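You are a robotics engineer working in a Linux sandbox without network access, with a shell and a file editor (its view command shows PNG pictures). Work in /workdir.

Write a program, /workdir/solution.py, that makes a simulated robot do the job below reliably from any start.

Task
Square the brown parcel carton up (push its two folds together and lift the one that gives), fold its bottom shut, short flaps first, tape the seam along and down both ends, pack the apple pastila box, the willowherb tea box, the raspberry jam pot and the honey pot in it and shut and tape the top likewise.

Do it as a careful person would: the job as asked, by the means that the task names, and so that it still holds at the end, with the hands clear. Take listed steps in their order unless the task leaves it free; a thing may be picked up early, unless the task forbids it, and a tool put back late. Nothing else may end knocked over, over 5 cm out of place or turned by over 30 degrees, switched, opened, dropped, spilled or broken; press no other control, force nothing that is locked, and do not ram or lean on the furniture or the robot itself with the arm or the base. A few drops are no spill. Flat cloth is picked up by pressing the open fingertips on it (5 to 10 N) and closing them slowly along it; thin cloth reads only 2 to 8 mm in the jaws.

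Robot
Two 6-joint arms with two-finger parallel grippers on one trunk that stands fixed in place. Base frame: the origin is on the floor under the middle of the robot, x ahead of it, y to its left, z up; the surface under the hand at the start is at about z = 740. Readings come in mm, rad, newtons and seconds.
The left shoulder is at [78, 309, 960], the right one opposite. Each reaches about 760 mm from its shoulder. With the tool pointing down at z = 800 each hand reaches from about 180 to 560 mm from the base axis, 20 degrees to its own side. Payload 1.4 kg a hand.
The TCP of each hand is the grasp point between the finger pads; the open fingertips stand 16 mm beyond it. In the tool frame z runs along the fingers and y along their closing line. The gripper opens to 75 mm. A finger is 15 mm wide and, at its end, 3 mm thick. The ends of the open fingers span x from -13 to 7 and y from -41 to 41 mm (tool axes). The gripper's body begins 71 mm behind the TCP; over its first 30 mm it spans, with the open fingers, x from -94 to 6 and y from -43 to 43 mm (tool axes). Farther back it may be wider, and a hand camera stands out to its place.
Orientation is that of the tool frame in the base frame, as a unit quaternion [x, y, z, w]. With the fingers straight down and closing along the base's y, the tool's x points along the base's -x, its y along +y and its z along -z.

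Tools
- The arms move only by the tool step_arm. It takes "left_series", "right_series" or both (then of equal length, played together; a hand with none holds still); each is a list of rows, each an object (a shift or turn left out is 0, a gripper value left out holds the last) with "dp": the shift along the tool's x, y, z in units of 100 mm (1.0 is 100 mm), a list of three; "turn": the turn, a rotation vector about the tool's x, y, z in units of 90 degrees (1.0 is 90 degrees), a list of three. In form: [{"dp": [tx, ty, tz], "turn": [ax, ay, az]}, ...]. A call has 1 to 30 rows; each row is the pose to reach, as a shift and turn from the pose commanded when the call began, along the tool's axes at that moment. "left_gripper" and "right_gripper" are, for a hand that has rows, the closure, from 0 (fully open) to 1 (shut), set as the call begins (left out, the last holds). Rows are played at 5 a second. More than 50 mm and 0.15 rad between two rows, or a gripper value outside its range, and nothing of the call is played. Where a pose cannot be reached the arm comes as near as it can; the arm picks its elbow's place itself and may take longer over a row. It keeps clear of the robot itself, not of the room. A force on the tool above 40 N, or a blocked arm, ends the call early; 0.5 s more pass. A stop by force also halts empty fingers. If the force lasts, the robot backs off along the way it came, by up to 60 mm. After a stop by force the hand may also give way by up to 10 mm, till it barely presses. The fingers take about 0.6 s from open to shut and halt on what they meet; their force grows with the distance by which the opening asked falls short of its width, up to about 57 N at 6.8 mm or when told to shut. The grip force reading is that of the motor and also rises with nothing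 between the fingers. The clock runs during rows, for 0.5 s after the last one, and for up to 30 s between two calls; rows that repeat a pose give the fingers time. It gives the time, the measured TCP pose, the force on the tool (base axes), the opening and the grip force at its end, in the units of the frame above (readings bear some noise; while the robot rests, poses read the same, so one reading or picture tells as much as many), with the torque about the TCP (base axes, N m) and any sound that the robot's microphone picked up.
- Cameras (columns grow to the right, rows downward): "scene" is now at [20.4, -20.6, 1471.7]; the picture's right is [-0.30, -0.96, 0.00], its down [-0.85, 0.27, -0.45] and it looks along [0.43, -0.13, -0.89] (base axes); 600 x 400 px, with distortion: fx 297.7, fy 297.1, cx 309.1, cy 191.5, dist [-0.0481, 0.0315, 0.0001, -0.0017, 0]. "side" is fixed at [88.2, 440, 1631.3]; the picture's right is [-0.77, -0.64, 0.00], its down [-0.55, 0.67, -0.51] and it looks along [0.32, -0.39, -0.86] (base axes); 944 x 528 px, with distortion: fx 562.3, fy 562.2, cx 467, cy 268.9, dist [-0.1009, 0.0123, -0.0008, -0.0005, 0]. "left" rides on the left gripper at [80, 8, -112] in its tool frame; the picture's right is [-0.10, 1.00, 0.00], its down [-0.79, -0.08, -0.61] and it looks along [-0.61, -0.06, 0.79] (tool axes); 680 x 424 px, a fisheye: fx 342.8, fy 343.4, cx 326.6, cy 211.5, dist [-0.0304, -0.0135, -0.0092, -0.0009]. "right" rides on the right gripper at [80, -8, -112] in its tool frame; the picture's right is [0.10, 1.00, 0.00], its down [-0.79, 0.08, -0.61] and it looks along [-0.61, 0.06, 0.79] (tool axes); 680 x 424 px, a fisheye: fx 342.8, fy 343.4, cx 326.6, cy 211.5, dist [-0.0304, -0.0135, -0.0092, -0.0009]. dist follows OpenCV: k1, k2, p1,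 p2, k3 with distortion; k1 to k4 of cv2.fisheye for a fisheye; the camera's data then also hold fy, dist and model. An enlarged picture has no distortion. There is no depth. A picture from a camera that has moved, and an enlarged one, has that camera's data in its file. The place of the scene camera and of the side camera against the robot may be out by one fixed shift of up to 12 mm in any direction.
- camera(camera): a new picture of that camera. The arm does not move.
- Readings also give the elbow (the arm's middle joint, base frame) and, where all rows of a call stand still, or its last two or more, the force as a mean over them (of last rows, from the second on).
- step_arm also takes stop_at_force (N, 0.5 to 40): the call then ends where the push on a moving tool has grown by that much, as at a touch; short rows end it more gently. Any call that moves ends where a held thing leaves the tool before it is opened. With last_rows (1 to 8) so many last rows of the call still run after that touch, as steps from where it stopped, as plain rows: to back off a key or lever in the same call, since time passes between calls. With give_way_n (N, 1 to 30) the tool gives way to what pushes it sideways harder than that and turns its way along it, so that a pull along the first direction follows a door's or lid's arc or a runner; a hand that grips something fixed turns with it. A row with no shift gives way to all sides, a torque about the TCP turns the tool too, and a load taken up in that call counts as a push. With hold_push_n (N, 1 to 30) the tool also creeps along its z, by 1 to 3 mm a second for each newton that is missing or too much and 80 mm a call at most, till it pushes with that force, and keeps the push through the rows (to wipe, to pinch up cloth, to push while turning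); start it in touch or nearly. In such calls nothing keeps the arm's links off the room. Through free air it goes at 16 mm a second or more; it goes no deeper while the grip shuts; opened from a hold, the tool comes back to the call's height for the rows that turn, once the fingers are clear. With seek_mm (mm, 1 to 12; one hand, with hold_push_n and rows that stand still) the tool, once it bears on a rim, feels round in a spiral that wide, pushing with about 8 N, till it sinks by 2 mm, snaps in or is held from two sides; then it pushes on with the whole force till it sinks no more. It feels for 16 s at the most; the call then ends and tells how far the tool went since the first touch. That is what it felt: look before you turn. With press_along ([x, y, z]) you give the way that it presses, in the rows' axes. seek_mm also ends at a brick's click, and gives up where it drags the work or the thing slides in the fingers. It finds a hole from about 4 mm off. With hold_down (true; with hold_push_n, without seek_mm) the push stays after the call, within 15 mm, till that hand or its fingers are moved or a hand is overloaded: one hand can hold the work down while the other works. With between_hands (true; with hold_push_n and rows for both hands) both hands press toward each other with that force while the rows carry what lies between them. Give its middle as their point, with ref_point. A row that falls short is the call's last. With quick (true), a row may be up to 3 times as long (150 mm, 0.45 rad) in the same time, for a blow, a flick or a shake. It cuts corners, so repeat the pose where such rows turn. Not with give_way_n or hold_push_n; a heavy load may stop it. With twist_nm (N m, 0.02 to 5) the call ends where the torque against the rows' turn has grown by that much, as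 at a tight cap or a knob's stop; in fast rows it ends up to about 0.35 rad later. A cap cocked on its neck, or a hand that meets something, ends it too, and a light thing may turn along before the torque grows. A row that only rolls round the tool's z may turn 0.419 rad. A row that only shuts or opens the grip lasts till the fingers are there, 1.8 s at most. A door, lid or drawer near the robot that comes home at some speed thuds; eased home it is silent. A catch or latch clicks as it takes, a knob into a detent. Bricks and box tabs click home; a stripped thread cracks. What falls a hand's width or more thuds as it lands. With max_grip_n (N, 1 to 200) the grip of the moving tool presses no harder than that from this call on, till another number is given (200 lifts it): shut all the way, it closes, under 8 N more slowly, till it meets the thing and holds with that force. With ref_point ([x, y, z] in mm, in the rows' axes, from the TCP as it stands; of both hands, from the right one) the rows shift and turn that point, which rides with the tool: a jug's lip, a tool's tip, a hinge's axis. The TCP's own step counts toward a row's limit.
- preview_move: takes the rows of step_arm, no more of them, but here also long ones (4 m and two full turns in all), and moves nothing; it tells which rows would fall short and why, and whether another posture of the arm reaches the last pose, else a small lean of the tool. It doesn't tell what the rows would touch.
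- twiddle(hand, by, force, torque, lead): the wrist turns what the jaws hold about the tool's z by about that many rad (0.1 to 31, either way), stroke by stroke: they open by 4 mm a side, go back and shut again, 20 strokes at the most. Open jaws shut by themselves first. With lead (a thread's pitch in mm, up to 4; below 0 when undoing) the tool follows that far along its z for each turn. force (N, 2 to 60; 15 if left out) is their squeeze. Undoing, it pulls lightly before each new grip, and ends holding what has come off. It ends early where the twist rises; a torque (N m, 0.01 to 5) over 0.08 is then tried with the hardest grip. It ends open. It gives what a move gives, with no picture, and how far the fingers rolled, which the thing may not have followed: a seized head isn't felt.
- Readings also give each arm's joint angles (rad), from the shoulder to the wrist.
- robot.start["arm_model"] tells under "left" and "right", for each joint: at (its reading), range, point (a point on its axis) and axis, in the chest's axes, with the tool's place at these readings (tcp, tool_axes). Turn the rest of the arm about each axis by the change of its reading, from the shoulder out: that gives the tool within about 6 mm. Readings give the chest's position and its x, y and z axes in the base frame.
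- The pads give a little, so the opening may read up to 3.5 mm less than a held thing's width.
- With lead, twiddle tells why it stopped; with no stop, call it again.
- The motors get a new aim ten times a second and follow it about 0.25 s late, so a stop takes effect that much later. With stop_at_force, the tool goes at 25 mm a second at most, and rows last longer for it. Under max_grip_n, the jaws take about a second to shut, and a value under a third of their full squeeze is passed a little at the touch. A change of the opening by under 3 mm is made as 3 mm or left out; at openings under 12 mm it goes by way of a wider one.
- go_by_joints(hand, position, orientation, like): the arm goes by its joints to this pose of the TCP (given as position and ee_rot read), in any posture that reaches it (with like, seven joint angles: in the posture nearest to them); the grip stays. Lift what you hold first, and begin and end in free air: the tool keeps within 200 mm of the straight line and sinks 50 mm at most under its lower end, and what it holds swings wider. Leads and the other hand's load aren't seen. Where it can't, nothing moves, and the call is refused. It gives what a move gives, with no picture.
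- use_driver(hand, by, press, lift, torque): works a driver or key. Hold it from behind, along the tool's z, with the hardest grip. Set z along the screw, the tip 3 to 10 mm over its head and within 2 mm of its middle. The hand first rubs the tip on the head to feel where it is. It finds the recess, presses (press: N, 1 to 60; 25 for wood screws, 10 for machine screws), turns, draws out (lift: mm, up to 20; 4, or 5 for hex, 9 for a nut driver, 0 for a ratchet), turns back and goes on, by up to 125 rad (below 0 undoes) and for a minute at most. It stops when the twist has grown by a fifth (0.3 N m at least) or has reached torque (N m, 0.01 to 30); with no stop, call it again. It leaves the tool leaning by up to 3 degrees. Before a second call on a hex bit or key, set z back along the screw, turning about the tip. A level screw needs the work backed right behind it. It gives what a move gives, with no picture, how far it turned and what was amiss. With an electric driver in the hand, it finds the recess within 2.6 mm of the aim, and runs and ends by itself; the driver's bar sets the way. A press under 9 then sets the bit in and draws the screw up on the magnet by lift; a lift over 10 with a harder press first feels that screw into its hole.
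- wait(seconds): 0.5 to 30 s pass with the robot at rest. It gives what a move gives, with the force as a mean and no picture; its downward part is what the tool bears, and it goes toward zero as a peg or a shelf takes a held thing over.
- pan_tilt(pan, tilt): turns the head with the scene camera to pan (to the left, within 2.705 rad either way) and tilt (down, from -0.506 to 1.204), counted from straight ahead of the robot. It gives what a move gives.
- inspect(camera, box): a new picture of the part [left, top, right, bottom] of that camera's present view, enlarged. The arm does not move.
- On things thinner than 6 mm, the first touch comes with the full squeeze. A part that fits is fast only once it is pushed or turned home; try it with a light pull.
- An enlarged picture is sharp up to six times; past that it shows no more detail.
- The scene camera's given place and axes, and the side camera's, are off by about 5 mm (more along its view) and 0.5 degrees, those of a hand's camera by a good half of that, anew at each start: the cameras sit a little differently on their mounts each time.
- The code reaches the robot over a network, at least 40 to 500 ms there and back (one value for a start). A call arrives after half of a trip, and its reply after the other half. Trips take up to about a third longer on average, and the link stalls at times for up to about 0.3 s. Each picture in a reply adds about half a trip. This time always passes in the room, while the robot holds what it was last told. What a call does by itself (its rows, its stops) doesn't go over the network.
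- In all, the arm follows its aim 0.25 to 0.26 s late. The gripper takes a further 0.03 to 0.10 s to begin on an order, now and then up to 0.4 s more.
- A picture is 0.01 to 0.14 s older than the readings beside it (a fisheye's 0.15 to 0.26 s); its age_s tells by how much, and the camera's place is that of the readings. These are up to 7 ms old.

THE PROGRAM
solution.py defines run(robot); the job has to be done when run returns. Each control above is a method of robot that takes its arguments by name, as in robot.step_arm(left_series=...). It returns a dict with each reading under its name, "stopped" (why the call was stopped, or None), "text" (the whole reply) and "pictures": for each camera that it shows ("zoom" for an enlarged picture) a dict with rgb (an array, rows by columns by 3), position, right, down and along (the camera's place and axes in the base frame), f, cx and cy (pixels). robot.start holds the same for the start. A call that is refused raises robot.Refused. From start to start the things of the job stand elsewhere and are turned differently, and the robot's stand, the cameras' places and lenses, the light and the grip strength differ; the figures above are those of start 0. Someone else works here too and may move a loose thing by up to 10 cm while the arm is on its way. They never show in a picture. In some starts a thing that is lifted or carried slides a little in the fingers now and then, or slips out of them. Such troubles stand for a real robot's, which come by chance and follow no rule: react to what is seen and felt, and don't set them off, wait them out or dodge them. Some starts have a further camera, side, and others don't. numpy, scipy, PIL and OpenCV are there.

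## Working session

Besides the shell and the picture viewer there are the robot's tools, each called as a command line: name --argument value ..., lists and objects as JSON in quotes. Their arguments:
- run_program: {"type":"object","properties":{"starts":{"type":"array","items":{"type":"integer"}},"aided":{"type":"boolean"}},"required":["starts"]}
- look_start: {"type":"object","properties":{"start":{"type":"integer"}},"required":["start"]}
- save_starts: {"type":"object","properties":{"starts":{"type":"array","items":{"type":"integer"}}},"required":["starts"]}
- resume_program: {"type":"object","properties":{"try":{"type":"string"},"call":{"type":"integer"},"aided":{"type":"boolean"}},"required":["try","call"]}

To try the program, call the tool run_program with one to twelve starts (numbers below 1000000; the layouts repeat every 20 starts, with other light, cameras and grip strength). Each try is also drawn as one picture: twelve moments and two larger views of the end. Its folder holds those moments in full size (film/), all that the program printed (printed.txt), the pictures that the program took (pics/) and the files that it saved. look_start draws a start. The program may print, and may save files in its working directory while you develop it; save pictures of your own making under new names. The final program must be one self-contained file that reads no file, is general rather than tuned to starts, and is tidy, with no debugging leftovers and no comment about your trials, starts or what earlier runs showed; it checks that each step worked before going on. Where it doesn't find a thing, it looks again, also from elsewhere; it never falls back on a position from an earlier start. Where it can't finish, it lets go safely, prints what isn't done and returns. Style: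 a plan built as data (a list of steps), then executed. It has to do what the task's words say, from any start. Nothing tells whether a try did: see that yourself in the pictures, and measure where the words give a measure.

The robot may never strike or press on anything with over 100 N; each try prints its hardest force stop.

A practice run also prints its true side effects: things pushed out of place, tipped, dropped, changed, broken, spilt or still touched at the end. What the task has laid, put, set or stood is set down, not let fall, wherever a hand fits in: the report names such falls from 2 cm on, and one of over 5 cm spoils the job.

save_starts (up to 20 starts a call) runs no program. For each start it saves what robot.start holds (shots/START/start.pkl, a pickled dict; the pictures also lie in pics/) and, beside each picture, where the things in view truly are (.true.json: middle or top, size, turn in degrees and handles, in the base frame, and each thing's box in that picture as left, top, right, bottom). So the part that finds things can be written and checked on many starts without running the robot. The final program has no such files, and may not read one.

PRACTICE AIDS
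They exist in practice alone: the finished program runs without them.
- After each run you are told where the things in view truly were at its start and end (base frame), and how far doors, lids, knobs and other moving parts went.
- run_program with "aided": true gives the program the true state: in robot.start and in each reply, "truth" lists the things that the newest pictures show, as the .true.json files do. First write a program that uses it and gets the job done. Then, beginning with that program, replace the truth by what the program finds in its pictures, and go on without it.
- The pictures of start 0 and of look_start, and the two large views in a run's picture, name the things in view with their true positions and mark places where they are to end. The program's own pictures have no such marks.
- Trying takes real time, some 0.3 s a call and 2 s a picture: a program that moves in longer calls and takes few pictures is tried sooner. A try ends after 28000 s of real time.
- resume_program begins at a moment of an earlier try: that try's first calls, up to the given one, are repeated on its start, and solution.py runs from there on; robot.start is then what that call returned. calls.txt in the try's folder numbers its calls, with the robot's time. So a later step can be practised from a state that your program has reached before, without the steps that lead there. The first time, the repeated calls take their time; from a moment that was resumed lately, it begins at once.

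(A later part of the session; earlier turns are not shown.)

```bash
cd /workdir && cat src/d_job.py
```

```text
# ---------------------------------------------------------------- the job

PARKED = {"left": Goal(vec(280, 480, 980), heading(35, 80)),
          "right": Goal(vec(190, -570, 990), heading(-65, 80))}
# Joint angles from which a hand's camera sees the flat carton.
SURVEY = {
    "left": [(-44, 50, 51, 38, 105, 97), (-71, 35, 77, 63, 46, 101), (-73, 25, 99, 46, 46, 91),
             (-49, 12, 114, -5, 96, 103), (-40, 49, 50, 52, 132, -38), (-42, 43, 68, 66, 102, -70),
             (-29, 30, 99, 44, 143, -89), (-30, 43, 83, 8, 146, -87)],
    "right": [(-10, 17, 99, 74, 66, -28), (-14, -1, 107, 55, 77, -105), (47, 44, 92, 75, 145, -95),
              (65, 1, 127, 38, 141, -72), (27, 17, 100, 74, 112, 69), (-33, 49, 67, 69, 38, 82),
              (-41, 31, 121, 59, 29, 94), (-58, 3, 142, 14, 25, 91)]}
# Where the arms reach best for each part of the work.
FLAT_PLACE = Place(415, -210, 0)
LYING_PLACE = Place(410, -225, 0)
FOLDING_PLACE = Place(425, -195, 0)
PACKING_PLACE = Place(340, -135, 33)
GUN_PLACE = Place(420, -620, 38)


class Job:
    """What is known of the robot and the things while the plan runs."""

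    def __init__(self, robot):
        self.arms = Arms(robot)
        self.eyes = Eyes(robot, self.arms)
        self.carton, self.gun = Carton(Place(440, -160)), Gun(Place(470, -560))
        self.gun_home = self.gun_grasp = None
        self.goods = {}
        self.attempt = 0

    def see(self, thing, hands_free=True):
        """Look for a thing from the head; failing that, with the arms away, and from the hands."""
        others = [good for good in self.goods.values() if good.name != thing.name]
        found = self.eyes.find(thing, 40, others=others) or self.eyes.find(thing, 170, others=others)
        if found is None and hands_free:
            self.park(*HANDS)
            found = self.eyes.find(thing, 220, others=others)
            for hand in HANDS:
                if found is None:
                    self.arms.swing(**{hand: pose_of(hand, np.radians(SURVEY[hand][0])).shifted(Z * 70)}, hold=2)
                    found = self.eyes.find(thing, view=self.eyes.from_hand(hand))
                    self.park(hand)
        check(found or not hands_free, f"the {thing.name} is not seen as it should be")
        return found or thing

    def see_carton(self, hands_free=True, **expected):
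        self.carton = self.see(replace(self.carton, **expected), hands_free)
        return self.carton.place

    def see_gun(self):
        self.gun = self.see(self.gun)
        return self.gun.place

    def see_good(self, good):
        self.goods[good.name] = self.see(self.goods.get(good.name, good))
        return self.goods[good.name].place

    def park(self, *hands):
        away = {hand: PARKED[hand] for hand in hands if self.arms.goal[hand].rows_to(PARKED[hand], 20) > 1}
        if away:
            self.arms.swing(**away)

    def approach(self, place, see, hover, **options):
        """Bring the hands to their hover goals at a thing, till it is seen to have stayed put."""
        for _ in range(4):
            goals = hover(place)
            self.arms.swing(**goals, **options)
            place, before = see(), place
            if place.near(before, 12, 6):
                if any(self.arms.goal[hand].rows_to(goal, 20) > 1 for hand, goal in goals.items()):
                    self.arms.swing(**goals)
                return place
        raise Trouble("a thing does not stay where it is")


def check(condition, complaint):
    if not condition:
        raise Trouble(complaint)


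def prodding(hand, place, point, lean, spot=FINGERTIP):
    """A fingertip on a point, from the hand's own side: the jaws lie along the place's y and the
    hand leans outward. It is pitched as steeply as the arm's reach allows."""
    tilt = place.R @ turn(X, -lean if hand == "left" else lean)
    goals = [tip_at(point, tilt @ heading(0, pitch), spot) for pitch in range(86, 40, -3)]
    return max(goals, key=lambda goal: min(room(hand, [goal]), 0.3))


def from_end(place, side, lean, tipped=0.0, flip=1):
    """Tool axes for a hand at the carton's left (1) or right (-1) end with the jaws across the
    carton, leaning outward, the fingers tipped away from the robot. With flip -1 the sloping
    edge of the fingers is on the outside."""
    (c, s), (ct, st) = cos_sin(lean), cos_sin(tipped)
    down, outward = vec(st, 0, -ct), side * Y
    x, z = flip * (outward * c + down * s), down * c - outward * s
    return place.R @ np.c_[x, np.cross(z, x), z]


def look_around(job):
    """Find the things, and learn from the flat carton how hands and cameras truly stand."""
    arms, eyes = job.arms, job.eyes
    job.park(*HANDS)
    eyes.face_the_table()
    place, shots = job.see_carton(), []
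    for hand in HANDS:
        for angles in SURVEY[hand]:
            arms.swing(**{hand: pose_of(hand, np.radians(angles))}, hold=2)
            shots.append((hand, arms.read_pose(hand), eyes.from_hand(hand)))
        job.park(hand)
    check(job.see_carton().near(place, 2, 1), "the carton was moved while it was measured")
    job.carton = eyes.calibrate(job.carton, eyes.close_up(place.at(0, -WIDTH / 2), 215), shots)
    job.gun_home = job.see_gun()


def shift_gun(job, to):
    """Carry the gun by the middle of its handle to another place on the table."""
    arms = job.arms

    def handle(place, height=0.0):
        return Goal(place.at(*HANDLE_MIDDLE) + Z * (GUN_HEIGHT + height), heading(place.yaw, 90))

    def carried(place, height):
        return handle(place, height).pushing(Z * GUN_WEIGHT, place.at(*GUN_MASS_CENTRE))

    place = job.approach(job.gun.place, job.see_gun, lambda at: {"right": handle(at, 85)}, jaws={"right": 62})
    arms.reach(right=handle(place, 25), step=20)
    arms.move(right=handle(place), step=15)
    arms.move(jaws={"right": 0}, hold=3, max_grip_n=200)
    arms.move(right=[carried(place, 30), carried(to, 30)], step=20)
    arms.move(right=[carried(to, 3), handle(to, -2)], step=10)
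    arms.move(jaws={"right": 62}, hold=2)
    arms.move(right=handle(to, 90))
    job.gun = Gun(to)


def slide_flat_carton(job):
    """Draw the flat carton with two fingertips to where both hands have room at its folds."""
    arms = job.arms

    def fingers(place, height, force=0.0):
        return tip_at(place.at(0, -70, 2 * CARD + height), heading(place.yaw, 90)).pushing(-Z * force)

    place = job.approach(job.carton.place, job.see_carton, lambda at: {"right": fingers(at, 85)},
                         jaws={"right": 75})
    arms.move(right=[fingers(place, 15), fingers(place, 0, 6)], step=15)
    arms.move(right=fingers(FLAT_PLACE, 0, 6), step=12)
    arms.move(right=fingers(FLAT_PLACE, 70), step=20)
    job.see_carton(place=FLAT_PLACE)


def open_carton(job):
    """Push the two folds together and lift the right one, which gives, till the walls stand."""
    arms, gape = job.arms, (15, 19, 11)[job.attempt % 3]
    upper_finger = vec(4, gape / 2 + 2.5, 16)       # level with the fold when the other is on the table

    def tips(place, corner=0.0, gap=0.0, heights=(0.0, 0.0), force=0.0):
        c, s = cos_sin(corner)
        left = place.at(-10, LENGTH / 2 + gap, heights[0])
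        right = place.at(-10, -LENGTH / 2 - WIDTH * c - gap, WIDTH * s + heights[1])
        push, down = unit(left - right) * force, Z * min(force, 2)
        planted = down + Z * force / 3 if corner < 70 else 0
        return {"left": prodding("left", place, left, 23 + corner / 10).pushing(-push * vec(1, 1, 0) - planted),
                "right": prodding("right", place, right, 24, upper_finger).pushing(
                    push if corner else push - down)}

    def too_far_apart():
        return (np.linalg.norm(arms.pose("left").tip - arms.pose("right").tip)
                - np.linalg.norm(arms.goal["left"].tip - arms.goal["right"].tip))

    place = job.approach(job.carton.place, job.see_carton, lambda at: tips(at, 0, 14, (115, 90)),
                         jaws={"left": 0, "right": gape})
    arms.reach(**tips(place, 0, 14, (20, 28)))
    arms.move(**tips(place, 0, 14, (-8, 0)), step=10)
    low = (arms.pose("left").tip[2] - TABLE,
           (arms.pose("right").p + arms.pose("right").R @ upper_finger)[2] - TABLE)
    for force in (6, 12, 18):
        arms.move(**tips(place, 0, -3, low, force), step=5)
        check(too_far_apart() > -25, "a fingertip slipped off a fold")
    extra = 0.0
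    for corner, force, at in ((20, 14, place), (38, 11, place), (52, 8, place), (64, 6, place),
                              (76, 5, LYING_PLACE), (90, 4, LYING_PLACE)):
        arms.move(**tips(at, corner, -3, (low[0] if at is place else 16, 0), force + extra), step=10)
        extra = np.clip(extra + 0.12 * (too_far_apart() + 5), -2, 8)
    job.carton = Carton(LYING_PLACE, "", 92)


def set_corners(job):
    """Press the walls over beyond the square and hold them there, so that they spring back to it."""
    arms, place = job.arms, job.see_carton()

    def fold(corner, height=0.0):
        c, s = cos_sin(corner)
        return prodding("right", place, place.at(-10, -LENGTH / 2 - WIDTH * c, WIDTH * s + height), 24,
                        vec(4, 10, 16))

    def top(corner, height=0.0):
        c, s = cos_sin(corner)
        return tip_at(place.at(0, 10 - WIDTH * c, 2 * CARD + WIDTH * s + height), from_end(place, 1, 55))

    beside = prodding("left", place, place.at(-10, 122, 60), 32)
    arms.move(right=fold(92).pushing(-Z * 3), left=Goal(arms.goal["left"].p, arms.goal["left"].R), step=15)
    arms.move(left=[beside, tip_at(place.at(0, 170, 180), top(90).R), top(110, 35)])
    arms.move(right=[fold(a).pushing(-Z * 3) for a in (102, 112)], step=12, jaws={"left": 50})
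    arms.move(left=top(112).pushing(-Z * 3), step=15)
    arms.move(left=[top(a).pushing(-Z * 6) for a in (124, 135)], right=[fold(112, 20), fold(95, 50)], step=12)
    arms.wait(8)
    arms.move(left=[top(120), top(105), top(90, 5), top(90, 50)], step=12)
    arms.swing(**PARKED)
    job.see_carton(corner=90)


def across_short_flaps(carton, y, z, tipped=18, force=0.0):
    """The right hand's fingertips over the left short flap and its heel over the right one."""
    goal = tip_at(carton.at(-12, y, z), from_end(carton.place, -1, 37, tipped, -1))
    return goal.pushing(-Z * force).pushing(-Z * force, carton.at(-12, y - 110, z))


def fold_left_flap(job):
    """Bend it in the jaws, which does not push the walls askew, then press it on down."""
    arms = job.arms

    def on_flap(place, angle, lean, radius=48, gape=0.0, force=0.0, pitch=72):
        c, s = cos_sin(angle)
        point = replace(job.carton, place=place).at(-10, 101.75 - radius * s, radius * c - 2 * CARD)
        return tip_at(point, place.R @ turn(X, lean) @ heading(0, pitch), vec(0, gape / 2, 16)).pushing(
            place.R @ vec(0, -min(c / 2, 0.25), -1) * force)

    job.park("left")
    flap = partial(on_flap, job.approach(job.carton.place, job.see_carton,
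                                         lambda at: {"right": on_flap(at, 0, 0, 98, pitch=58)},
                                         jaws={"right": 50}))
    arms.reach(right=flap(0, 0), step=15)
    arms.move(jaws={"right": 0}, hold=2, max_grip_n=200)
    arms.move(right=[flap(a, a, force=force) for a, force in ((0, 3), (20, 6), (42, 6), (61, 6))], step=10)
    arms.move(right=flap(76, 58, 52, 14, 6), jaws={"right": 14}, step=10)
    arms.move(right=[flap(92, 45, 52, 40, 5.5), flap(108, 35, 50, 40, 4.5)], jaws={"right": 40}, step=10, hold=8)
    arms.move(right=[flap(60, 35, 55, 40), flap(35, 25, 95, 40), flap(25, 10, 125, pitch=58)], step=20)
    job.see_carton(flaps=(56, 0, 0, 0))


def fold_right_flap(job):
    """Push it in against the left hand's brace; then the right hand holds both short flaps down."""
    arms, carton = job.arms, job.carton
    left = carton.place.R @ Y

    def brace(gap, z=-22, force=0.0):
        return tip_at(carton.at(0, 105 + gap, z), from_end(carton.place, 1, 56)).pushing(-left * force)

    def on_flap(angle, radius, gap=0.0, force=0.0):
        c, s = cos_sin(angle)
        goal = across_short_flaps(carton, radius * s - 101.75 - (gap + 5) * c, radius * c + gap * s, 38 - angle / 5)
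        return goal.shifted(carton.place.R @ X * 10).pushing((left * c - Z * s) * force)

    arms.swing(brace(45, 45), on_flap(0, 110, 35), jaws={"left": 60, "right": 0})
    arms.reach(brace(18), on_flap(0, 55, 18), step=20)
    for angle, force in ((10, 4), (35, 5.5), (65, 5), (95, 4)):
        arms.move(brace(0, force=max(force * cos_sin(angle)[0], 0)), on_flap(angle, 55, 0, force), step=10)
    arms.move([brace(20), brace(60, 45)], [on_flap(60, 60, 15), across_short_flaps(carton, -30, 65)], step=15)
    job.see_carton(flaps=(56, 54, 0, 0))
    arms.reach(right=across_short_flaps(job.carton, 62, 58))
    arms.move(right=[across_short_flaps(job.carton, 62, 20), across_short_flaps(job.carton, 57, -3, force=2.5)],
              step=10)


def on_long_flap(carton, side, angle, y=68, radius=45, force=0.0):
    """The left hand's jaws about the left corner of the far (1) or near (-1) long flap."""
    c, s = cos_sin(angle)
    hinge = vec(side * 71.75, y, -CARD)
    goal = tip_at(carton.at(*(hinge + radius * vec(-side * s, 0, c))),
                  from_end(carton.place, 1, 72, side * angle))
    return goal.pushing(-Z * force, carton.at(*hinge))


def fold_long_flap(job, side):
    """Take a long flap by its corner and crease it over the short ones."""
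    arms, carton = job.arms, job.carton
    flap, most = partial(on_long_flap, carton, side), 88 if carton.end_up == "bottom" else 80
    arms.swing(left=flap(0, 165, 60), jaws={"left": 52})
    arms.reach(left=flap(0, 125, 50))
    arms.move(left=flap(0), step=15)
    arms.move(jaws={"left": 0}, hold=2, max_grip_n=200)
    arms.move(left=[flap(a, force=3) for a in (12, 24, 35)], step=10)
    if side > 0:
        arms.move(right=[across_short_flaps(carton, 45, 60), across_short_flaps(carton, 20, 100),
                         across_short_flaps(carton, -60, 100)], step=20)
    arms.move(left=[flap(a, force=3) for a in (50, 68, most)], step=10, hold=8)
    arms.move(left=[flap(65, force=1), flap(42)], step=15)
    arms.move(jaws={"left": 22}, hold=2)
    arms.move(left=flap(42, 140, 55), step=20)
    job.park("right")
    job.see_carton(flaps=(83, 86, 38, 0 if side > 0 else 38))


def shift_carton(job, to, force):
    """Slide the standing carton between the hands, unless it stands near enough."""
    height = MIDDLE_HEIGHT[job.carton.end_up] - 15
    for _ in range(3):
        if job.carton.place.near(to, 12, 5):
            return
        take_by_end_walls(job, height, force)
        job.arms.move(**by_end_walls(to, height + 3, 0, force), step=10)
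        leave_end_walls(job, to, height)
        job.see_carton(place=to)


def gun_at(job, roller, R, push=0 * Z):
    """The right hand's goal that puts the gun's roller on a point, with R as the gun's axes."""
    goal = Goal(roller + R @ (job.gun_grasp.p - ROLLER), R @ job.gun_grasp.R)
    return goal.pushing(Z * GUN_WEIGHT, roller + R @ (GUN_MASS_CENTRE - ROLLER)).pushing(push, roller)


def gun_lying(job, place, height):
    return gun_at(job, place.at(*ROLLER) + Z * (GUN_HEIGHT + height), place.R)


def gun_taping(job, y, z, tilt=0.0, push=(0.0, 0.0)):
    """The gun upright in the plane of the seam, its handle tilted toward the left end."""
    c, s = cos_sin(tilt)
    nose, R = vec(0, -s, -c), job.carton.place.R
    return gun_at(job, job.carton.at(0, y, z), R @ np.c_[nose, np.cross(-X, nose), -X], R @ vec(0, *push))


def take_gun(job):
    """Grip the neck of its handle so that the hand is level when the gun is upright."""
    arms = job.arms

    def neck(place, height=0.0):
        return Goal(place.at(*HANDLE_NECK) + Z * (GUN_HEIGHT + height), heading(place.yaw + 180, 90))

    job.park("left", "right")
    place = job.approach(job.see_gun(), job.see_gun, lambda at: {"right": neck(at, 100)}, jaws={"right": 62})
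    arms.reach(right=neck(place, 30), step=20)
    arms.move(right=neck(place), step=15)
    arms.move(jaws={"right": 0}, hold=3, max_grip_n=200)
    check(17 < arms.opening("right") < 27, "the hand missed the tape gun's handle")
    job.gun_grasp = Goal(HANDLE_NECK, heading(180, 90))
    job.eyes.in_hand["right"] = placed(GUN_HULL, job.gun_grasp.inverse.p, job.gun_grasp.inverse.R)
    arms.move(right=gun_lying(job, place, 120), step=20)


def put_gun(job):
    arms = job.arms
    arms.swing(right=gun_taping(job, -260, 60))
    arms.swing(right=gun_lying(job, GUN_PLACE, 120))
    arms.move(right=gun_lying(job, GUN_PLACE, 20), step=20)
    lying = gun_lying(job, GUN_PLACE, 0)
    arms.move(right=[lying, Goal(lying.p, lying.R)], step=8)
    arms.move(jaws={"right": 62}, hold=2)
    job.gun, job.gun_grasp, job.eyes.in_hand["right"] = Gun(GUN_PLACE), None, None
    arms.move(right=Goal(lying.p + Z * 110, lying.R))


def tape_seam(job):
    """While the left hand holds the flaps shut, roll the tape up the right end and along the seam."""
    arms, gun = job.arms, partial(gun_taping, job)

    def holder(y, z, force=0.0):
        return tip_at(job.carton.at(0, y, z), from_end(job.carton.place, 1, 48)).pushing(-Z * force)

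    arms.swing(left=holder(70, 85), right=gun(-260, 20), jaws={"left": 75})
    job.see_carton(False)
    arms.reach(left=holder(55, 65))
    arms.move(left=[holder(55, 35), holder(55, 20, 5), holder(55, 0, 12)], step=10)
    arms.move(left=holder(55, 0, 15), jaws={"left": 37}, hold=2)
    job.see_carton(False, flaps=(90, 90, 90, 90))
    arms.reach(right=gun(-135, -55), step=20)
    dy = press_roller(job, -116, -55, 0, (4.3, 0))
    arms.move(right=gun(dy - 116, -10, 0, (4.3, 0)), step=8)
    arms.move(right=[gun(dy - 118, -8), gun(dy - 118, 16), gun(dy - 95, 18)], step=8)
    dz = press_roller(job, dy - 92, 12, 0, (0, -4.5))
    arms.move(right=gun(dy - 45, dz + 12, 0, (0, -5)), step=8)
    arms.move(left=[holder(55, 10), holder(70, 70), holder(230, 70)], step=20)
    job.park("left")
    arms.move(right=gun(dy + 92, dz + 12, 0, (0, -5)), step=8)
    arms.move(right=gun(dy + 92, dz + 20), step=8)


def tape_left_end(job):
    """Tilt the gun over the edge, roll it down the wall and draw it away, which cuts the tape."""
    arms, gun = job.arms, partial(gun_taping, job)

    def holder(y, z, pitch=52, force=0.0):
        return tip_at(job.carton.at(-5, y, z), heading(-52, pitch, -58)).pushing(-Z * force)

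    high = tip_at(vec(500, 180, 1100), heading(-15, 30, -55))
    arms.move(right=[gun(100, 25, 45), gun(112, 22, 88), gun(128, 15, 88)], step=12)
    arms.reach(right=gun(128, -10, 88), step=10)
    arms.swing(left=high, jaws={"left": 37})
    arms.move(left=[holder(10, 170, 32), holder(10, 70, 45)])
    arms.move(left=[holder(15, 20), holder(15, 10, force=13)], step=15)
    dy = press_roller(job, 116, -10, 88, (-4.3, 0))
    arms.move(right=gun(dy + 116, -58, 88, (-4.3, 0)), step=8)
    arms.move(right=gun(dy + 124, -58, 88), step=8)
    arms.move(left=[holder(15, 20), holder(10, 70, 45), holder(10, 170, 32), high], step=25)
    job.park("left")
    arms.move(right=[gun(150, -35, 60), gun(180, 0, 30), gun(180, 50)], step=15)
    arms.move(right=gun(-150, 70))
    job.see_carton()


def holding(good, foot, yaw, lean, pitch=90.0):
    """The left hand about a good that stands on its foot, both leaning toward x and y."""
    tilt = turn(Y, lean[0]) @ turn(X, -lean[1])
    return Goal(foot + tilt @ Z * good.grip_height, tilt @ heading(yaw, pitch))


def pick_good(job, good):
    """Grip it gently from above, with the hand as upright as the arm's reach allows."""
    arms = job.arms

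    def grip(place, height=0.0):
        yaw = -20 if good.round else wrap(place.yaw, 180) - 90
        away = vec(*cos_sin(yaw + 90))
        goals = [holding(good, place.at(z=BOARD + height), yaw, away * lean) for lean in range(0, 40, 2)]
        return max(goals, key=lambda goal: min(room("left", [goal]), 0.1))

    job.park(*HANDS)
    place = job.approach(job.see_good(good), partial(job.see_good, good), lambda at: {"left": grip(at, 105)},
                         jaws={"left": good.size[0] + 18})
    arms.reach(left=grip(place, 38), step=20)
    arms.move(left=grip(place), step=12)
    arms.move(jaws={"left": 0}, hold=5, max_grip_n=good.squeeze)
    arms.move(left=grip(place, 100), step=15)
    check(abs(arms.opening("left") - good.size[0]) < 7, f"the {good.name} is not in the hand")


def pack_good(job, good):
    """Lower it into its corner of the carton, leaning so that the hand clears the flaps."""
    arms, place = job.arms, job.see_carton(False)

    def slot(height, inward=0.0):
        foot = place.at(*vec(*good.slot) * (1 - inward), 2 * CARD + height)
        goals = [holding(good, foot, place.yaw + good.hand_yaw, place.R[:2, :2] @ good.lean + lean * vec(0.6, -0.8))
                 for lean in range(0, 40, 2)]
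        return max(goals, key=lambda goal: min(room("left", [goal]), 0.08))

    arms.swing(left=holding(good, vec(370, 60, TABLE + 205), -45, (16, -13)))
    arms.swing(left=slot(195, 0.4))
    arms.reach(left=slot(185, 0.4))
    arms.move(left=[slot(150, 0.35), slot(120, 0.25), slot(90, 0.1), slot(50), slot(15), slot(-1)], step=12)
    check(abs(arms.opening("left") - good.size[0]) < 7, f"the {good.name} has slipped out of the hand")
    arms.move(jaws={"left": good.size[0] + 10}, hold=3)
    del job.goods[good.name]
    arms.move(left=[slot(40), slot(80, 0.2), slot(120, 0.4), slot(185, 0.4)], step=20)


def by_end_walls(place, height, gap=0.0, force=0.0, x=0.0):
    """The shut fingertips of both hands on the end walls."""
    return {hand: tip_at(place.at(x, side * (105 + gap), height),
                         place.R @ turn(X, -37 * side) @ heading(0, 62)).pushing(place.R @ Y * -side * force)
            for hand, side in zip(HANDS, (1, -1))}


def take_by_end_walls(job, height, force, x=0.0):
    over = MIDDLE_HEIGHT[job.carton.end_up] + 130
    place = job.approach(job.carton.place, job.see_carton, lambda at: by_end_walls(at, over, 40),
                         jaws={"left": 0, "right": 0})
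    job.arms.reach(**by_end_walls(place, height, 16, x=x))
    job.arms.move(**by_end_walls(place, height, 0, 1, x), step=8)
    job.arms.move(**by_end_walls(place, height, 0, force, x), step=8)
    return place


def leave_end_walls(job, place, height):
    job.arms.move(**by_end_walls(place, height, 25), step=12)
    job.arms.move(**by_end_walls(place, 230, 50))


def tip_carton(job):
    """Lift it between two fingertips near its front, so that it swings onto its side."""
    arms, off_middle = job.arms, 46
    place = take_by_end_walls(job, 112, 6, -off_middle)
    arms.move(**by_end_walls(place, 180, 0, 6, 10), step=8, hold=5)
    for height in (150, MIDDLE_HEIGHT[""] + off_middle - 6):
        arms.move(**by_end_walls(LYING_PLACE, height, 0, 6, -9), step=8)
    leave_end_walls(job, LYING_PLACE, height)
    job.see_carton(place=LYING_PLACE, end_up="", corner=90, flaps=(0, 0, 0, 0), taped=True)


def stand_carton(job, end_up, to):
    """Take it by the upper one of its near flaps and turn that end up."""
    arms = job.arms

    def on_flap(place, tilt, height=0.0, radius=48):
        c, s = cos_sin(tilt)
        along, across = LONG_HINGE + radius, WIDTH / 2 + CARD / 2
        point = place.at(across * s - along * c, 12,
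                         (MIDDLE_HEIGHT[end_up] + along) * s + (MIDDLE_HEIGHT[""] + across) * c + height)
        return tip_at(point, from_end(place, 1, 66, min(90 - tilt, 72)))

    job.park("right")
    place = job.approach(job.carton.place, job.see_carton, lambda at: {"left": on_flap(at, 0, 100, 95)},
                         jaws={"left": 50})
    arms.reach(left=on_flap(place, 0, 2, 92), step=20)
    arms.move(left=on_flap(place, 0, 2), step=12)
    arms.move(left=on_flap(place, 18, 15), jaws={"left": 22}, step=12)
    arms.move(jaws={"left": 0}, hold=2, max_grip_n=200)
    arms.move(left=[on_flap(place, 40, 17), on_flap(FOLDING_PLACE, 70, 22), on_flap(to, 90, 23)], step=15)
    standing = on_flap(to, 90, 1)
    arms.move(left=standing, step=8)
    arms.move(jaws={"left": 30}, hold=2)
    arms.move(left=[standing.shifted(to.R @ vec(0, 25, 50)), standing.shifted(vec(-30, 130, 80))], step=20)
    job.see_carton(place=to, end_up=end_up)


def press_roller(job, y, z, tilt, push):
    """Press the roller on the carton, and give by how much that surface is off."""
    way, off = unit(vec(*push)), 0.0
    for _ in range(3):
        aim = vec(y, z) + off * way
        job.arms.move(right=gun_taping(job, *aim, tilt, push), step=8)
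        roller = (job.arms.pose("right") @ job.gun_grasp.inverse @ Goal(ROLLER, np.eye(3))).p
        beyond = ((job.carton.place.R.T @ (roller - job.carton.at()))[1:] - aim) @ way
        off += beyond
        if abs(beyond) < 4:
            return off * way.sum()
    raise Trouble("the roller does not bear on the carton")


PLAN = [
    ("look round", look_around),
    ("lay the tape gun ready", shift_gun, GUN_PLACE),
    ("slide the flat carton clear", slide_flat_carton),
    ("open the carton", open_carton),
    ("square it", set_corners),
    ("stand it bottom up", stand_carton, "bottom", FOLDING_PLACE),
    ("fold the left bottom flap", fold_left_flap),
    ("fold the right bottom flap", fold_right_flap),
    ("fold the far bottom flap", fold_long_flap, 1),
    ("fold the near bottom flap", fold_long_flap, -1),
    ("set the carton straight", shift_carton, FOLDING_PLACE, 4),
    ("take the tape gun", take_gun),
    ("tape the bottom seam", tape_seam),
    ("tape down its left end", tape_left_end),
    ("put the tape gun down", put_gun),
    ("tip the carton on its side", tip_carton),
    ("stand it upright", stand_carton, "top", PACKING_PLACE),
    *[step for good in (PASTILA, HONEY, JAM, TEA)
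      for step in (("pick up the " + good.name, pick_good, good), ("pack it", pack_good, good))],
    ("set the carton straight", shift_carton, FOLDING_PLACE, 12),
    ("fold the left top flap", fold_left_flap),
    ("fold the right top flap", fold_right_flap),
    ("fold the far top flap", fold_long_flap, 1),
    ("fold the near top flap", fold_long_flap, -1),
    ("set the carton straight", shift_carton, FOLDING_PLACE, 12),
    ("take the tape gun", take_gun),
    ("tape the top seam", tape_seam),
    ("tape down its left end", tape_left_end),
    ("put the tape gun down", put_gun),
]
```

```bash
cd /workdir && cat src/c_see.py src/z_dev.py dev/dry2.py; cat last.sh pic.sh
```

```text
# ---------------------------------------------------------------- seeing

def colour_map(rgb, colour):
    """How much each pixel looks like a thing of that colour, from 0 to 1."""
    rgb = cv2.GaussianBlur(rgb.astype(np.float32), (0, 0), 0.8)
    pixels = rgb[::5, ::5].reshape(-1, 3)
    tint = (pixels[:, 0] - pixels[:, 2]) / (pixels[:, 0] + pixels[:, 2] + 30)
    grey = np.median(np.vstack([pixels[(tint > -0.11) & (tint < 0.04) & (pixels[:, 1] > 75)], [[130] * 3] * 300]), 0)
    r, g, b = np.moveaxis(rgb * grey.mean() / grey, 2, 0)

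    def ramp(value, low, high):
        return np.clip((value - low) / (high - low), 0, 1)

    def above(one, other, low, high):
        return ramp((one - other) / (one + other + 30), low, high)

    glare = min(1.75 * grey.mean(), 240)
    white = ramp(rgb.min(2), 0.8 * glare, glare)
    if colour == "brown":
        likeness = above(r, b, 0.04, 0.17)
    elif colour == "orange":
        likeness = np.maximum(above(r, b, 0.05, 0.22), white * above(r, b, -0.02, 0.01))
    elif colour == "red":
        likeness = above(r, g, 0.1, 0.3) * above(r, b, 0.1, 0.28)
    elif colour == "yellow":
        likeness = above(np.minimum(r, g), b, 0.15, 0.35)
    elif colour == "green":
        likeness = np.maximum(above(g, np.maximum(r, b), 0, 0.07), white / 2)
    else:
        likeness = np.maximum(above((r + b) / 2, g, 0.01, 0.05) * above(r, b, 0.3, 0.22), white / 2)
    return cv2.morphologyEx(likeness.astype(np.float32), cv2.MORPH_CLOSE, np.ones((5, 5)))


class View:
    """A picture and the pose of its camera. A coarse grid of rays tells what is hidden in it."""
    CELL = 5

    def __init__(self, picture, correction=small_motion(np.zeros(6))):
        self.rgb = picture["rgb"]
        self.focus = vec(picture["f"], picture.get("fy", picture["f"]))
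        self.centre = vec(picture["cx"], picture["cy"])
        self.fisheye = [*picture["dist"][::-1], 1] if picture.get("model") == "fisheye" else None
        axes = Rotation.from_matrix(np.c_[picture["right"], picture["down"], picture["along"]])
        self.pose = correction @ Goal(vec(*picture["position"]), axes.as_matrix())
        self.cells = np.s_[self.CELL // 2::self.CELL, self.CELL // 2::self.CELL]
        self.grid = np.dstack(np.indices(self.rgb.shape[:2])[::-1])[self.cells]
        self.hidden = np.zeros(self.grid.shape[:2], bool)

    def project(self, points, pose=None):
        pose = pose or self.pose
        local = (np.atleast_2d(points) - pose.p) @ pose.R
        scale = 1 / local[:, 2]
        if self.fisheye:
            radius = np.hypot(local[:, 0], local[:, 1]) + 1e-9
            angle = np.arctan2(radius, local[:, 2])
            scale = angle * np.polyval(self.fisheye, np.minimum(angle, 1.3) ** 2) / radius
        return local[:, :2] * scale[:, None] * self.focus + self.centre

    def rays(self, pixels):
        plane = (np.reshape(pixels, (-1, 2)) - self.centre) / self.focus
        radius = np.hypot(*plane.T) + 1e-9
        angle = np.arctan(radius)
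        if self.fisheye:
            angles = np.linspace(0, 1.4, 60)
            angle = np.interp(radius, angles * np.polyval(self.fisheye, angles ** 2), angles)
        return np.c_[plane * (np.sin(angle) / radius)[:, None], np.cos(angle)] @ self.pose.R.T

    def depth(self, shape):
        return first_hit(self.pose.p, self.rays(self.grid), shape).reshape(self.hidden.shape)

    def hide(self, shape, before=np.inf):
        self.hidden |= self.depth(shape) < before

    def colour(self, colour):
        """The colour's map, with no number where the picture is hidden."""
        hidden = cv2.resize(self.hidden.astype(np.uint8), self.rgb.shape[1::-1], interpolation=cv2.INTER_NEAREST)
        return np.where(hidden, np.nan, colour_map(self.rgb, colour))


def sample(image, pixels):
    return ndimage.map_coordinates(image, [pixels[..., 1], pixels[..., 0]], order=1, cval=np.nan)


class Outline:
    """Points on a shape's outline, each matched to the edge of its colour within so many pixels."""

    def __init__(self, view, pose, colour, shape, reach):
        box, axis = np.nonzero(np.linalg.norm(shape[:, 1:], axis=2) > CARD + 1)
        counts = (np.linalg.norm(shape[box, 1 + axis], axis=1) / 7).astype(int) + 1
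        along = np.concatenate([(np.arange(n) + 0.5) / n - 0.5 for n in counts])
        box, axis = (np.tile(np.repeat(index, counts), 4) for index in (box, axis))
        spot = np.vstack([np.c_[along, np.tile(corner, (len(along), 1))]
                          for corner in ((-0.5, -0.5), (-0.5, 0.5), (0.5, -0.5), (0.5, 0.5))])
        self.box, self.spot = box, np.take_along_axis(spot, (np.arange(3) - axis[:, None]) % 3, 1)
        points, edges = self.points(shape), shape[box, 1 + axis]
        aside = np.cross(points - pose.p, edges)
        aside *= 0.3 / np.linalg.norm(aside, axis=1, keepdims=True)
        free = [np.isinf(first_hit(pose.p, points + sign * aside - pose.p, shape)) for sign in (1, -1)]
        pixels = view.project(points, pose)
        normals = (view.project(points + edges / 1000, pose) - pixels)[:, ::-1] * (-1, 1)
        normals *= np.where(free[0], 1, -1)[:, None] / np.linalg.norm(normals, axis=1, keepdims=True)
        rim = free[0] != free[1]
        seen = np.flatnonzero(rim & np.isfinite(sample(colour, pixels + 5 * normals)
                                                + sample(colour, pixels - 5 * normals)))
        steps = np.arange(-reach - 3, reach + 3.1, 1 / 3)
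        profiles = sample(colour, pixels[seen, None] + normals[seen, None] * steps[:, None])
        drops = np.nan_to_num(-ndimage.gaussian_filter1d(profiles, 3.6, order=1, truncate=2.5))[:, 9:-9]
        drops *= 1 - 0.4 * (steps[9:-9] / reach) ** 2
        sharp = drops.max(1) > 0.022
        kept = seen[sharp]
        self.box, self.spot, self.normals = box[kept], self.spot[kept], normals[kept]
        self.targets = pixels[kept] + self.normals * steps[9:-9][drops.argmax(1)[sharp], None]
        self.view, self.count, self.seen = view, rim.sum(), len(seen)

    def points(self, shape):
        return shape[self.box, 0] + np.einsum("ni,nij->nj", self.spot, shape[self.box, 1:])

    def misses(self, shape, pose):
        return ((self.view.project(self.points(shape), pose) - self.targets) * self.normals).sum(1)


def fit(views, colour, scene, spread, reaches=(24, 16, 10, 6, 4, 4)):
    """Vary scene(values), a shape and the views' poses, till its outlines lie on the colour's edges.
    Gives the values and, for each view, the shares of the outline that are in sight and that fit."""
    maps, values = [view.colour(colour) for view in views], np.zeros(len(spread))
    for reach in reaches:
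        shape, poses = scene(values * spread)
        outlines = [Outline(*sight, shape, reach) for sight in zip(views, poses, maps)]

        def misses(at):
            shape, poses = scene(at * spread)
            return [outline.misses(shape, pose) for outline, pose in zip(outlines, poses)]

        miss, step = np.concatenate(misses(values)), 0 * values
        slopes = np.array([np.concatenate(misses(values + e / 100)) - miss for e in np.eye(len(values))]) * 100
        for scale in reach * vec(1 / 2, 1 / 3, 1 / 4, 1 / 5, 1 / 5):
            weighted = slopes / (scale ** 2 + (miss + step @ slopes) ** 2) / 2
            step = -np.linalg.solve(weighted @ slopes.T + np.eye(len(values)), weighted @ miss + values)
        values = values + step
    in_sight = [outline.seen / max(outline.count, 1) for outline in outlines]
    fitting = [(np.abs(miss) < 2.5).sum() / max(outline.seen, 1) for outline, miss in zip(outlines, misses(values))]
    return values * spread, np.array(in_sight), np.array(fitting)


def search(view, thing):
    """The thing moved to where it covers most of its colour and has least of it round about."""
    colour = np.nan_to_num(cv2.blur(view.colour(thing.colour), (view.CELL,) * 2)[view.cells], nan=0.2)
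    for turns in (thing.turns, [t for t in thing.turns if abs(t) < 25]):
        trials = []
        for yaw in turns:
            trial = replace(thing, place=thing.place.moved(0, 0, yaw))
            inside = np.isfinite(view.depth(trial.shape))
            pattern = 2.5 * inside - 1.5 * ndimage.binary_dilation(inside, iterations=3)
            scores = signal.correlate(colour - 0.2, pattern, method="fft")
            cell = np.unravel_index(scores.argmax(), scores.shape) - vec(*inside.shape) + 1
            middle = trial.shape[:, 0].mean(0)
            ray = view.rays(view.project(middle) + cell[::-1] * view.CELL)[0]
            shift = view.pose.p + ray * (middle[2] - view.pose.p[2]) / min(ray[2], -0.1) - middle
            trials.append((scores.max(), replace(trial, place=trial.place.moved(*shift[:2]))))
        thing = max(trials, key=lambda trial: trial[0])[1]
    return thing


class Eyes:
    """Finds things by their outlines. The head is turned once and then stays as it is."""
    SCENE_SPREAD = vec(10, 10, 10, 0.5, 0.5, 0.5)
    MOUNT_SPREAD = vec(2.5, 2.5, 2.5, 0.25, 0.25, 0.25)
    SKEW_SPREAD = vec(0.4, 0.5, 0.5, 2.2, 1.5, 1.8, 2.5, 2.5, 3, 0.3, 1, 0.1)

    def __init__(self, robot, arms):
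        self.robot, self.arms = robot, arms
        self.mount = {camera: small_motion(np.zeros(6)) for camera in HANDS + ("scene",)}
        self.in_hand = dict.fromkeys(HANDS)           # shapes in the tool's frame
        self.overview = None

    def face_the_table(self):
        self.robot.pan_tilt(pan=-0.42, tilt=0.92)
        self.overview = View(self.robot.camera(camera="scene")["pictures"]["scene"])

    def close_up(self, point, radius):
        """An enlarged picture from the head of what lies within the radius of a point."""
        half = radius * self.overview.focus / ((point - self.overview.pose.p) @ self.overview.pose.R[:, 2])
        half = np.minimum(half, len(self.overview.rgb) / 2 - 1)
        middle = np.clip(self.overview.project(point)[0], half, self.overview.rgb.shape[1::-1] - half)
        reply = self.robot.inspect(camera="scene", box=[int(v) for v in (*(middle - half), *(middle + half))])
        return self.without_arms(View(reply["pictures"]["zoom"], self.mount["scene"]))

    def from_hand(self, hand):
        correction = self.arms.pose(hand) @ self.mount[hand] @ self.arms.read_pose(hand).inverse
        return self.without_arms(View(self.robot.camera(camera=hand)["pictures"][hand], correction))

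    def without_arms(self, view):
        for hand in HANDS:
            pose = self.arms.pose(hand)
            view.hide(arm_shape(hand, pose, self.arms.opening(hand)))
            if self.in_hand[hand] is not None:
                view.hide(placed(self.in_hand[hand], pose.p, pose.R))
        return view

    def find(self, thing, margin=60, view=None, others=()):
        """The thing as it is seen within the margin of where it is thought to be, or None."""
        shape = thing.shape
        middle = shape[:, 0].mean(0)
        size = (np.linalg.norm(shape[:, 0] - middle, axis=1) + np.linalg.norm(shape[:, 1], axis=1) / 3).max()
        view = view or self.close_up(middle, size + margin)
        for other in others:
            view.hide(other.shape, np.linalg.norm(middle - view.pose.p))
        best = (0.5, None)
        for guess in (lambda: thing, lambda: search(view, thing)):
            guess = guess()
            by, in_sight, fitting = fit([view], thing.colour, lambda by: (guess.varied(by).shape, [view.pose]),
                                        guess.spread)
            found = guess.varied(by)
            filling = view.colour(thing.colour)[view.cells][np.isfinite(view.depth(found.shape))]
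            if in_sight[0] > 0.25 and (filling > 0.7).sum() > 0.03 * len(filling) and fitting[0] > best[0]:
                best = (fitting[0], found)
            if best[0] > 0.8:
                break
        return best[1]

    def calibrate(self, carton, overhead, shots):
        """Learn the errors of arms and cameras from pictures of the flat carton: one from the
        head, and some as (hand, its pose as read, view)."""
        spreads = [vec(30, 30, 5), self.SCENE_SPREAD] + [self.MOUNT_SPREAD] * 2 + [self.SKEW_SPREAD] * 2

        def errors(values):
            place, scene, *rest = np.split(values, np.cumsum([len(spread) for spread in spreads])[:-1])
            mount = {hand: small_motion(part) for hand, part in zip(HANDS, rest[:2])}
            return (replace(carton, place=carton.place.moved(*place)),
                    dict(mount, scene=small_motion(scene, overhead.pose.p)),
                    {hand: Skew(hand, part) for hand, part in zip(HANDS, rest[2:])})

        def scene(values):
            flat, mount, skew = errors(values)
            return flat.shape, [mount["scene"] @ overhead.pose] + [
                skew[hand].true(read) @ mount[hand] @ read.inverse @ view.pose for hand, read, view in shots]

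        values, _, fitting = fit([overhead] + [view for _, _, view in shots], carton.colour, scene,
                                 np.concatenate(spreads), (45, 35, 24, 16, 10, 6, 4, 3, 3))
        if fitting[0] < 0.7 or np.percentile(fitting, 20) < 0.7:
            raise Trouble("the pictures of the flat carton do not agree")
        carton, self.mount, self.arms.skew = errors(values)
        return carton


# ================================================================ DEV HARNESS
import pickle, glob, json, os, traceback, time
np.set_printoptions(precision=1, suppress=True, linewidth=200)
def I(v): return '(' + ','.join(f'{round(float(x))}' for x in v) + ')'
def log(*a, **k):
    with open('log.txt', 'a') as f: f.write(' '.join(map(str, a)) + '\n')
print = log
def tstate(T, n):
    N = {k.replace('brown parcel carton', 'c'): t for k, t in T.items() if t['n'] == n}; o = ''
    if 'c' in N: c = N['c']; o += f"c{I(c['centre'])} y{c['yaw'] + 90:.0f} t{c['tilt']:.0f}"
    for k, t in sorted(N.items()):
        if 'now' in t and abs(t['now']) > 2.5 and 'back wall' not in k and not ('right wall' in k and 'c left wall' in N): o += ' ' + ''.join(w[0] for w in k.split()[1:3]) + f"{t['now']:.0f}"
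    return o
class Proxy:
    def __init__(s, robot):
        s.robot, s.start, s.Refused, s.n, s.T, s.calls, s.job = robot, robot.start, robot.Refused, 0, {}, [], None
        s.take(robot.start)
    def take(s, r):
        for t in r.get('truth', []): s.T[t['name']] = dict(t, n=s.n)
    def __getattr__(s, name):
        def call(**kw):
            r = getattr(s.robot, name)(**kw); s.n += 1; s.take(r)
            s.calls.append(dict({k: v for k, v in r.items() if k not in ('pictures', 'text')}, n=s.n, call=name))
            for cam, p in r.get('pictures', {}).items():
                cv2.imwrite(f'v{s.n:03d}_{cam}.png', p['rgb'][..., ::-1]); s.calls[-1]['pic'] = {k: v for k, v in p.items() if k != 'rgb'}
            if name == 'step_arm':
                o = f'[{s.n}] ' + [f.name + ':' + str(f.lineno) for f in traceback.extract_stack() if f.name not in ('call', 'play', '<genexpr>', 'move', 'swing', 'reach')][-1]
                for h in HANDS:
                    if h + '_series' in kw:
                        m = Goal(vec(*r[h + '_position']), Rotation.from_quat(r[h + '_ee_rot']).as_matrix())
                        o += f" {h[0].upper()}{I(m.tip)} e{I(m.tip - s.job.arms.goal[h].tip)} F{I(r[h + '_ft_force'])} o{r[h + '_opening']:.0f}"
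                extra = [l[:130] for l in r['text'].split('\n') if 'out of reach' in l or l.startswith(('heard', 'stopped'))]
                log(o, '|', tstate(s.T, s.n), *extra)
            return r
        return call
_lead = Arms.lead
def lead(self, hand, goal):
    q, m = solve_joints(hand, goal)
    if m < 0 and getattr(lead, 'n', None) != self.robot.n: lead.n = self.robot.n; log(f'   !! reach {hand} {I(goal.p)} q{I(np.degrees(q))} {m:.2f}')
    return _lead(self, hand, goal)
Arms.lead = lead
_find = Eyes.find
def find(self, thing, *a, **k):
    P = self.robot
    if getattr(P.robot, 'dry', False) is True: return P.robot.find(thing)
    FITS.clear(); f = _find(self, thing, *a, **k); q = ' '.join(f'{r[1][0]:.1f}/{r[2][0]:.2f}' for r in FITS)
    t = next((t for n, t in P.T.items() if n.endswith(thing.name)), None); o = ''
    if f and t:
        C = vec(*t['centre'])
        if thing.name == 'carton' and (f.end_up or f.taped): C = (C + P.T['brown parcel carton back wall']['centre']) / 2
        o = ' err' + I([f.place.x - C[0], f.place.y - C[1], wrap(f.place.yaw - t['yaw'], 90) * (len(f.turns) > 1)])
        if thing.name == 'carton': o += f' k{f.corner:.0f} f{I(f.flaps)}'
    log(f'[{P.n}] . see', thing.name, I((f.place.x, f.place.y, f.place.yaw)) + o if f else 'NONE', q); return f
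Eyes.find = find; _fit = fit; FITS = []
def fit(*a, **k): FITS.append(_fit(*a, **k)); return FITS[-1]
class Saver(pickle.Pickler):
    def persistent_id(s, o):
        if isinstance(o, Proxy): return 'robot'
        if isinstance(o, type) and globals().get(o.__name__) is o and o.__module__ == __name__: return o.__name__
def run(robot):
    P = Proxy(robot); first = 0
    if RESUME:
        class Loader(pickle.Unpickler):
            def persistent_load(s, k): return P if k == 'robot' else globals()[k]
        first = RESUME[1]; job, P.n, P.T = Loader(open(glob.glob(f'/workdir/runs/{RESUME[0]}*/ck{first}.pkl')[0], 'rb')).load()
        fresh = Job(P)
        for a, b in ((job, fresh), (job.arms, fresh.arms), (job.eyes, fresh.eyes)):
            for k, v in vars(b).items(): vars(a).setdefault(k, v)
    else: job = Job(P)
    P.job = job
    try:
        for i, (name, action, *args) in list(enumerate(PLAN)) + [(len(PLAN), ('end', None))]:
            if i < first: continue
            Saver(open(f'ck{i}.pkl', 'wb')).dump((job, P.n, P.T)); log(f'=== {i} @{P.n} {name} t={job.arms.reading["clock"]:.0f} cpu={time.process_time():.0f}')
            if action is None or i == STOP: break
            action(job, *args)
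    except Trouble as e: log('TROUBLE', e)
    except Exception: log('CRASH', traceback.format_exc()[-900:])
    pickle.dump(P.calls, open('calls.pkl', 'wb'))
"""ideal dry run with clearance report: dry2.py START [verbose]"""
import sys, os, pickle, runpy, json, glob, numpy as np
from scipy.spatial.transform import Rotation as Rot
L={}; exec(open('/workdir/dev/lib0.py').read()+open('/workdir/dev/clear.py').read(),L)
S=runpy.run_path('/workdir/solution.py'); G=S['run'].__globals__
Place=S['Place']
def one(n):
    st=pickle.load(open(f'/workdir/shots/{n}/start.pkl','rb')); st['pictures']={}
    T={t['name']:t for f in glob.glob(f'/workdir/shots/{n}/pics/*.true.json') for t in json.load(open(f))['things']}
    goods={k:T[k] for k in ('apple pastila box','willowherb tea box','raspberry jam pot','honey pot')}
    class Mock:
        class Refused(Exception): pass
        dry=True; seen=set()
        def __init__(s): s.start=st; s.s=dict(st,text='',stopped=None)
        def find(s,t):
            k=t.name; first=k not in s.seen; s.seen.add(k); rp=S['replace']
            if k=='carton': c=T['brown parcel carton']; return rp(t,place=Place(*c['centre'][:2],c['yaw']+90)) if first else t
            if k=='tape gun': g=T.get('red tape gun',dict(centre=[470,-560],yaw=(-25,0,29)[n%3])); return rp(t,place=Place(*g['centre'][:2],g['yaw'])) if first else t
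            import traceback
            if any(f.name=='pick_good' for f in traceback.extract_stack()): goods.pop(k,0)
            return rp(t,place=Place(*T[k]['centre'][:2],T[k]['yaw']+90))
        def step_arm(s,**k):
            for h in ('left','right'):
                if h+'_series' in k:
                    g=arms[0].goal[h]; s.s[h+'_position']=list(g.p); s.s[h+'_ee_rot']=list(Rot.from_matrix(g.R).as_quat()); nn=len(k[h+'_series'])
                    if h+'_gripper' in k: s.s[h+'_opening']=75*(1-k[h+'_gripper'])
            s.s['clock']+=nn*.2+.8
            if worst:
                w=min(worst)
                if w[0]<25: G['log']('   !! gap',w)
            worst.clear(); return dict(s.s)
        def __getattr__(s,n): return lambda **k: dict(s.s)
    arms=[None]; worst=[]; m=Mock()
    def lead(self,hand,goal):
        arms[0]=self; out=lead0(self,hand,goal); job=self.robot.job
        try: A={h:L['armsph'](h,(g.p,g.R),m.s[h+'_opening']) for h,g in self.goal.items()}
        except TypeError: return out
        if job.gun_grasp is not None:
            g=self.goal['right']; Rg=g.R@job.gun_grasp.R.T; A['right']+=L['gunsph'](g.p+Rg@(S['ROLLER']-job.gun_grasp.p),Rg)
        worst.append(L['gap'](A['left'],A['right']))
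        O=[(np.array([0,0,z]),45,'trunk') for z in range(850,1400,50)]+[(np.array([700+(z-740)*.3,y,z]),10,'card') for y in range(-175,260,30) for z in range(760,1050,30)]
        for k,t in goods.items():
            R=L['rv'](L['Z'],t['yaw']); a,b,c=t['size']; f=.7 if a==b else 1
            O+=[(np.array(t['centre'])+R@np.array([i*(a/2-10)*f,j*(b/2-10)*f,c/2-10]),12,k[:5]) for i in(-1,0,1) for j in(-1,1)]
        if job.gun_grasp is None and job.carton.corner<20 and job.gun is not job.gun_home and np.linalg.norm(goal.p-job.gun.at())>150: O+=[(job.gun.at(35.5+45*np.cos(a),7.5+45*np.sin(a),48),10,'gun') for a in np.arange(0,6.3,.3)]
        import traceback
        if any(f.name=='swing' for f in traceback.extract_stack()) and job.carton.corner>20:
            c=job.carton; hx,hz=(121,147) if not c.end_up else (73,S['MIDDLE_HEIGHT'][c.end_up]+54+67*np.cos(np.radians(min(c.flaps))))
            def dist(p): d=np.abs(c.place.local(p)-[0,0,hz/2])-[hx,104,hz/2]; return np.linalg.norm(np.maximum(d,0))+min(d.max(),0)
            worst.append(min((round(dist(p)-r)+10,nm,'carton+10') for p,r,nm in A[hand]))
        w=L['gap'](A[hand],O); worst.append((w[0]+10,*w[1:],'+10'))
        worst.append(min((round(max(c[0]-160,c[2]-850)-r)+10,nm,'shelf+10') for c,r,nm in A[hand]))
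        worst.append(min((round(c[2]-740-r)+10,nm,'table+10') for c,r,nm in A[hand] if nm not in('finger','roll','roller','handle')))
        return out
    S['Arms'].lead=lead; G['check']=lambda *a: None; E=S['Eyes']; E.face_the_table=E.close_up=E.from_hand=lambda *a,**k: None; E.calibrate=lambda s,c,*a: c
    os.makedirs('/tmp/dry',exist_ok=True); os.chdir('/tmp/dry'); open('log.txt','w'); S['run'](m)
    ls=open('log.txt').read().split('\n'); print('START',n)
    for i,l in enumerate(ls):
        if '!!' in l: print(l,'  ',next(x for x in ls[i:]+['[end'] if x.startswith('['))[:28])
        elif not l.startswith(('[','===')) or ' end t=' in l or os.environ.get('V'): print(l[:170])
lead0=S['Arms'].lead
for n in sys.argv[1:]: one(int(n))
#!/bin/bash
# last.sh [k-th last run] [grep pattern]
cd /workdir; d=$(ls -d runs/* | sort -V | tail -${1:-1} | head -1); echo "#### $d"; grep -E "${2:-.}" $d/log.txt | cut -c1-${CUT:-200}
#!/bin/bash
# pic.sh k cols width n1 n2 ... (call numbers; none = all zooms)
cd /workdir; d=$(ls -d runs/* | sort -V | tail -${1:-1} | head -1); c=$2; w=$3; shift 3
if [ $# = 0 ]; then f=$(ls $d/v*_zoom.png | tail -${N:-16}); else f=$(for n in "$@"; do ls $d/v$(printf %03d $n)_*.png; done); fi
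rm -f view/a.png; python3 dev/mont.py view/a.png $c $w $f
```

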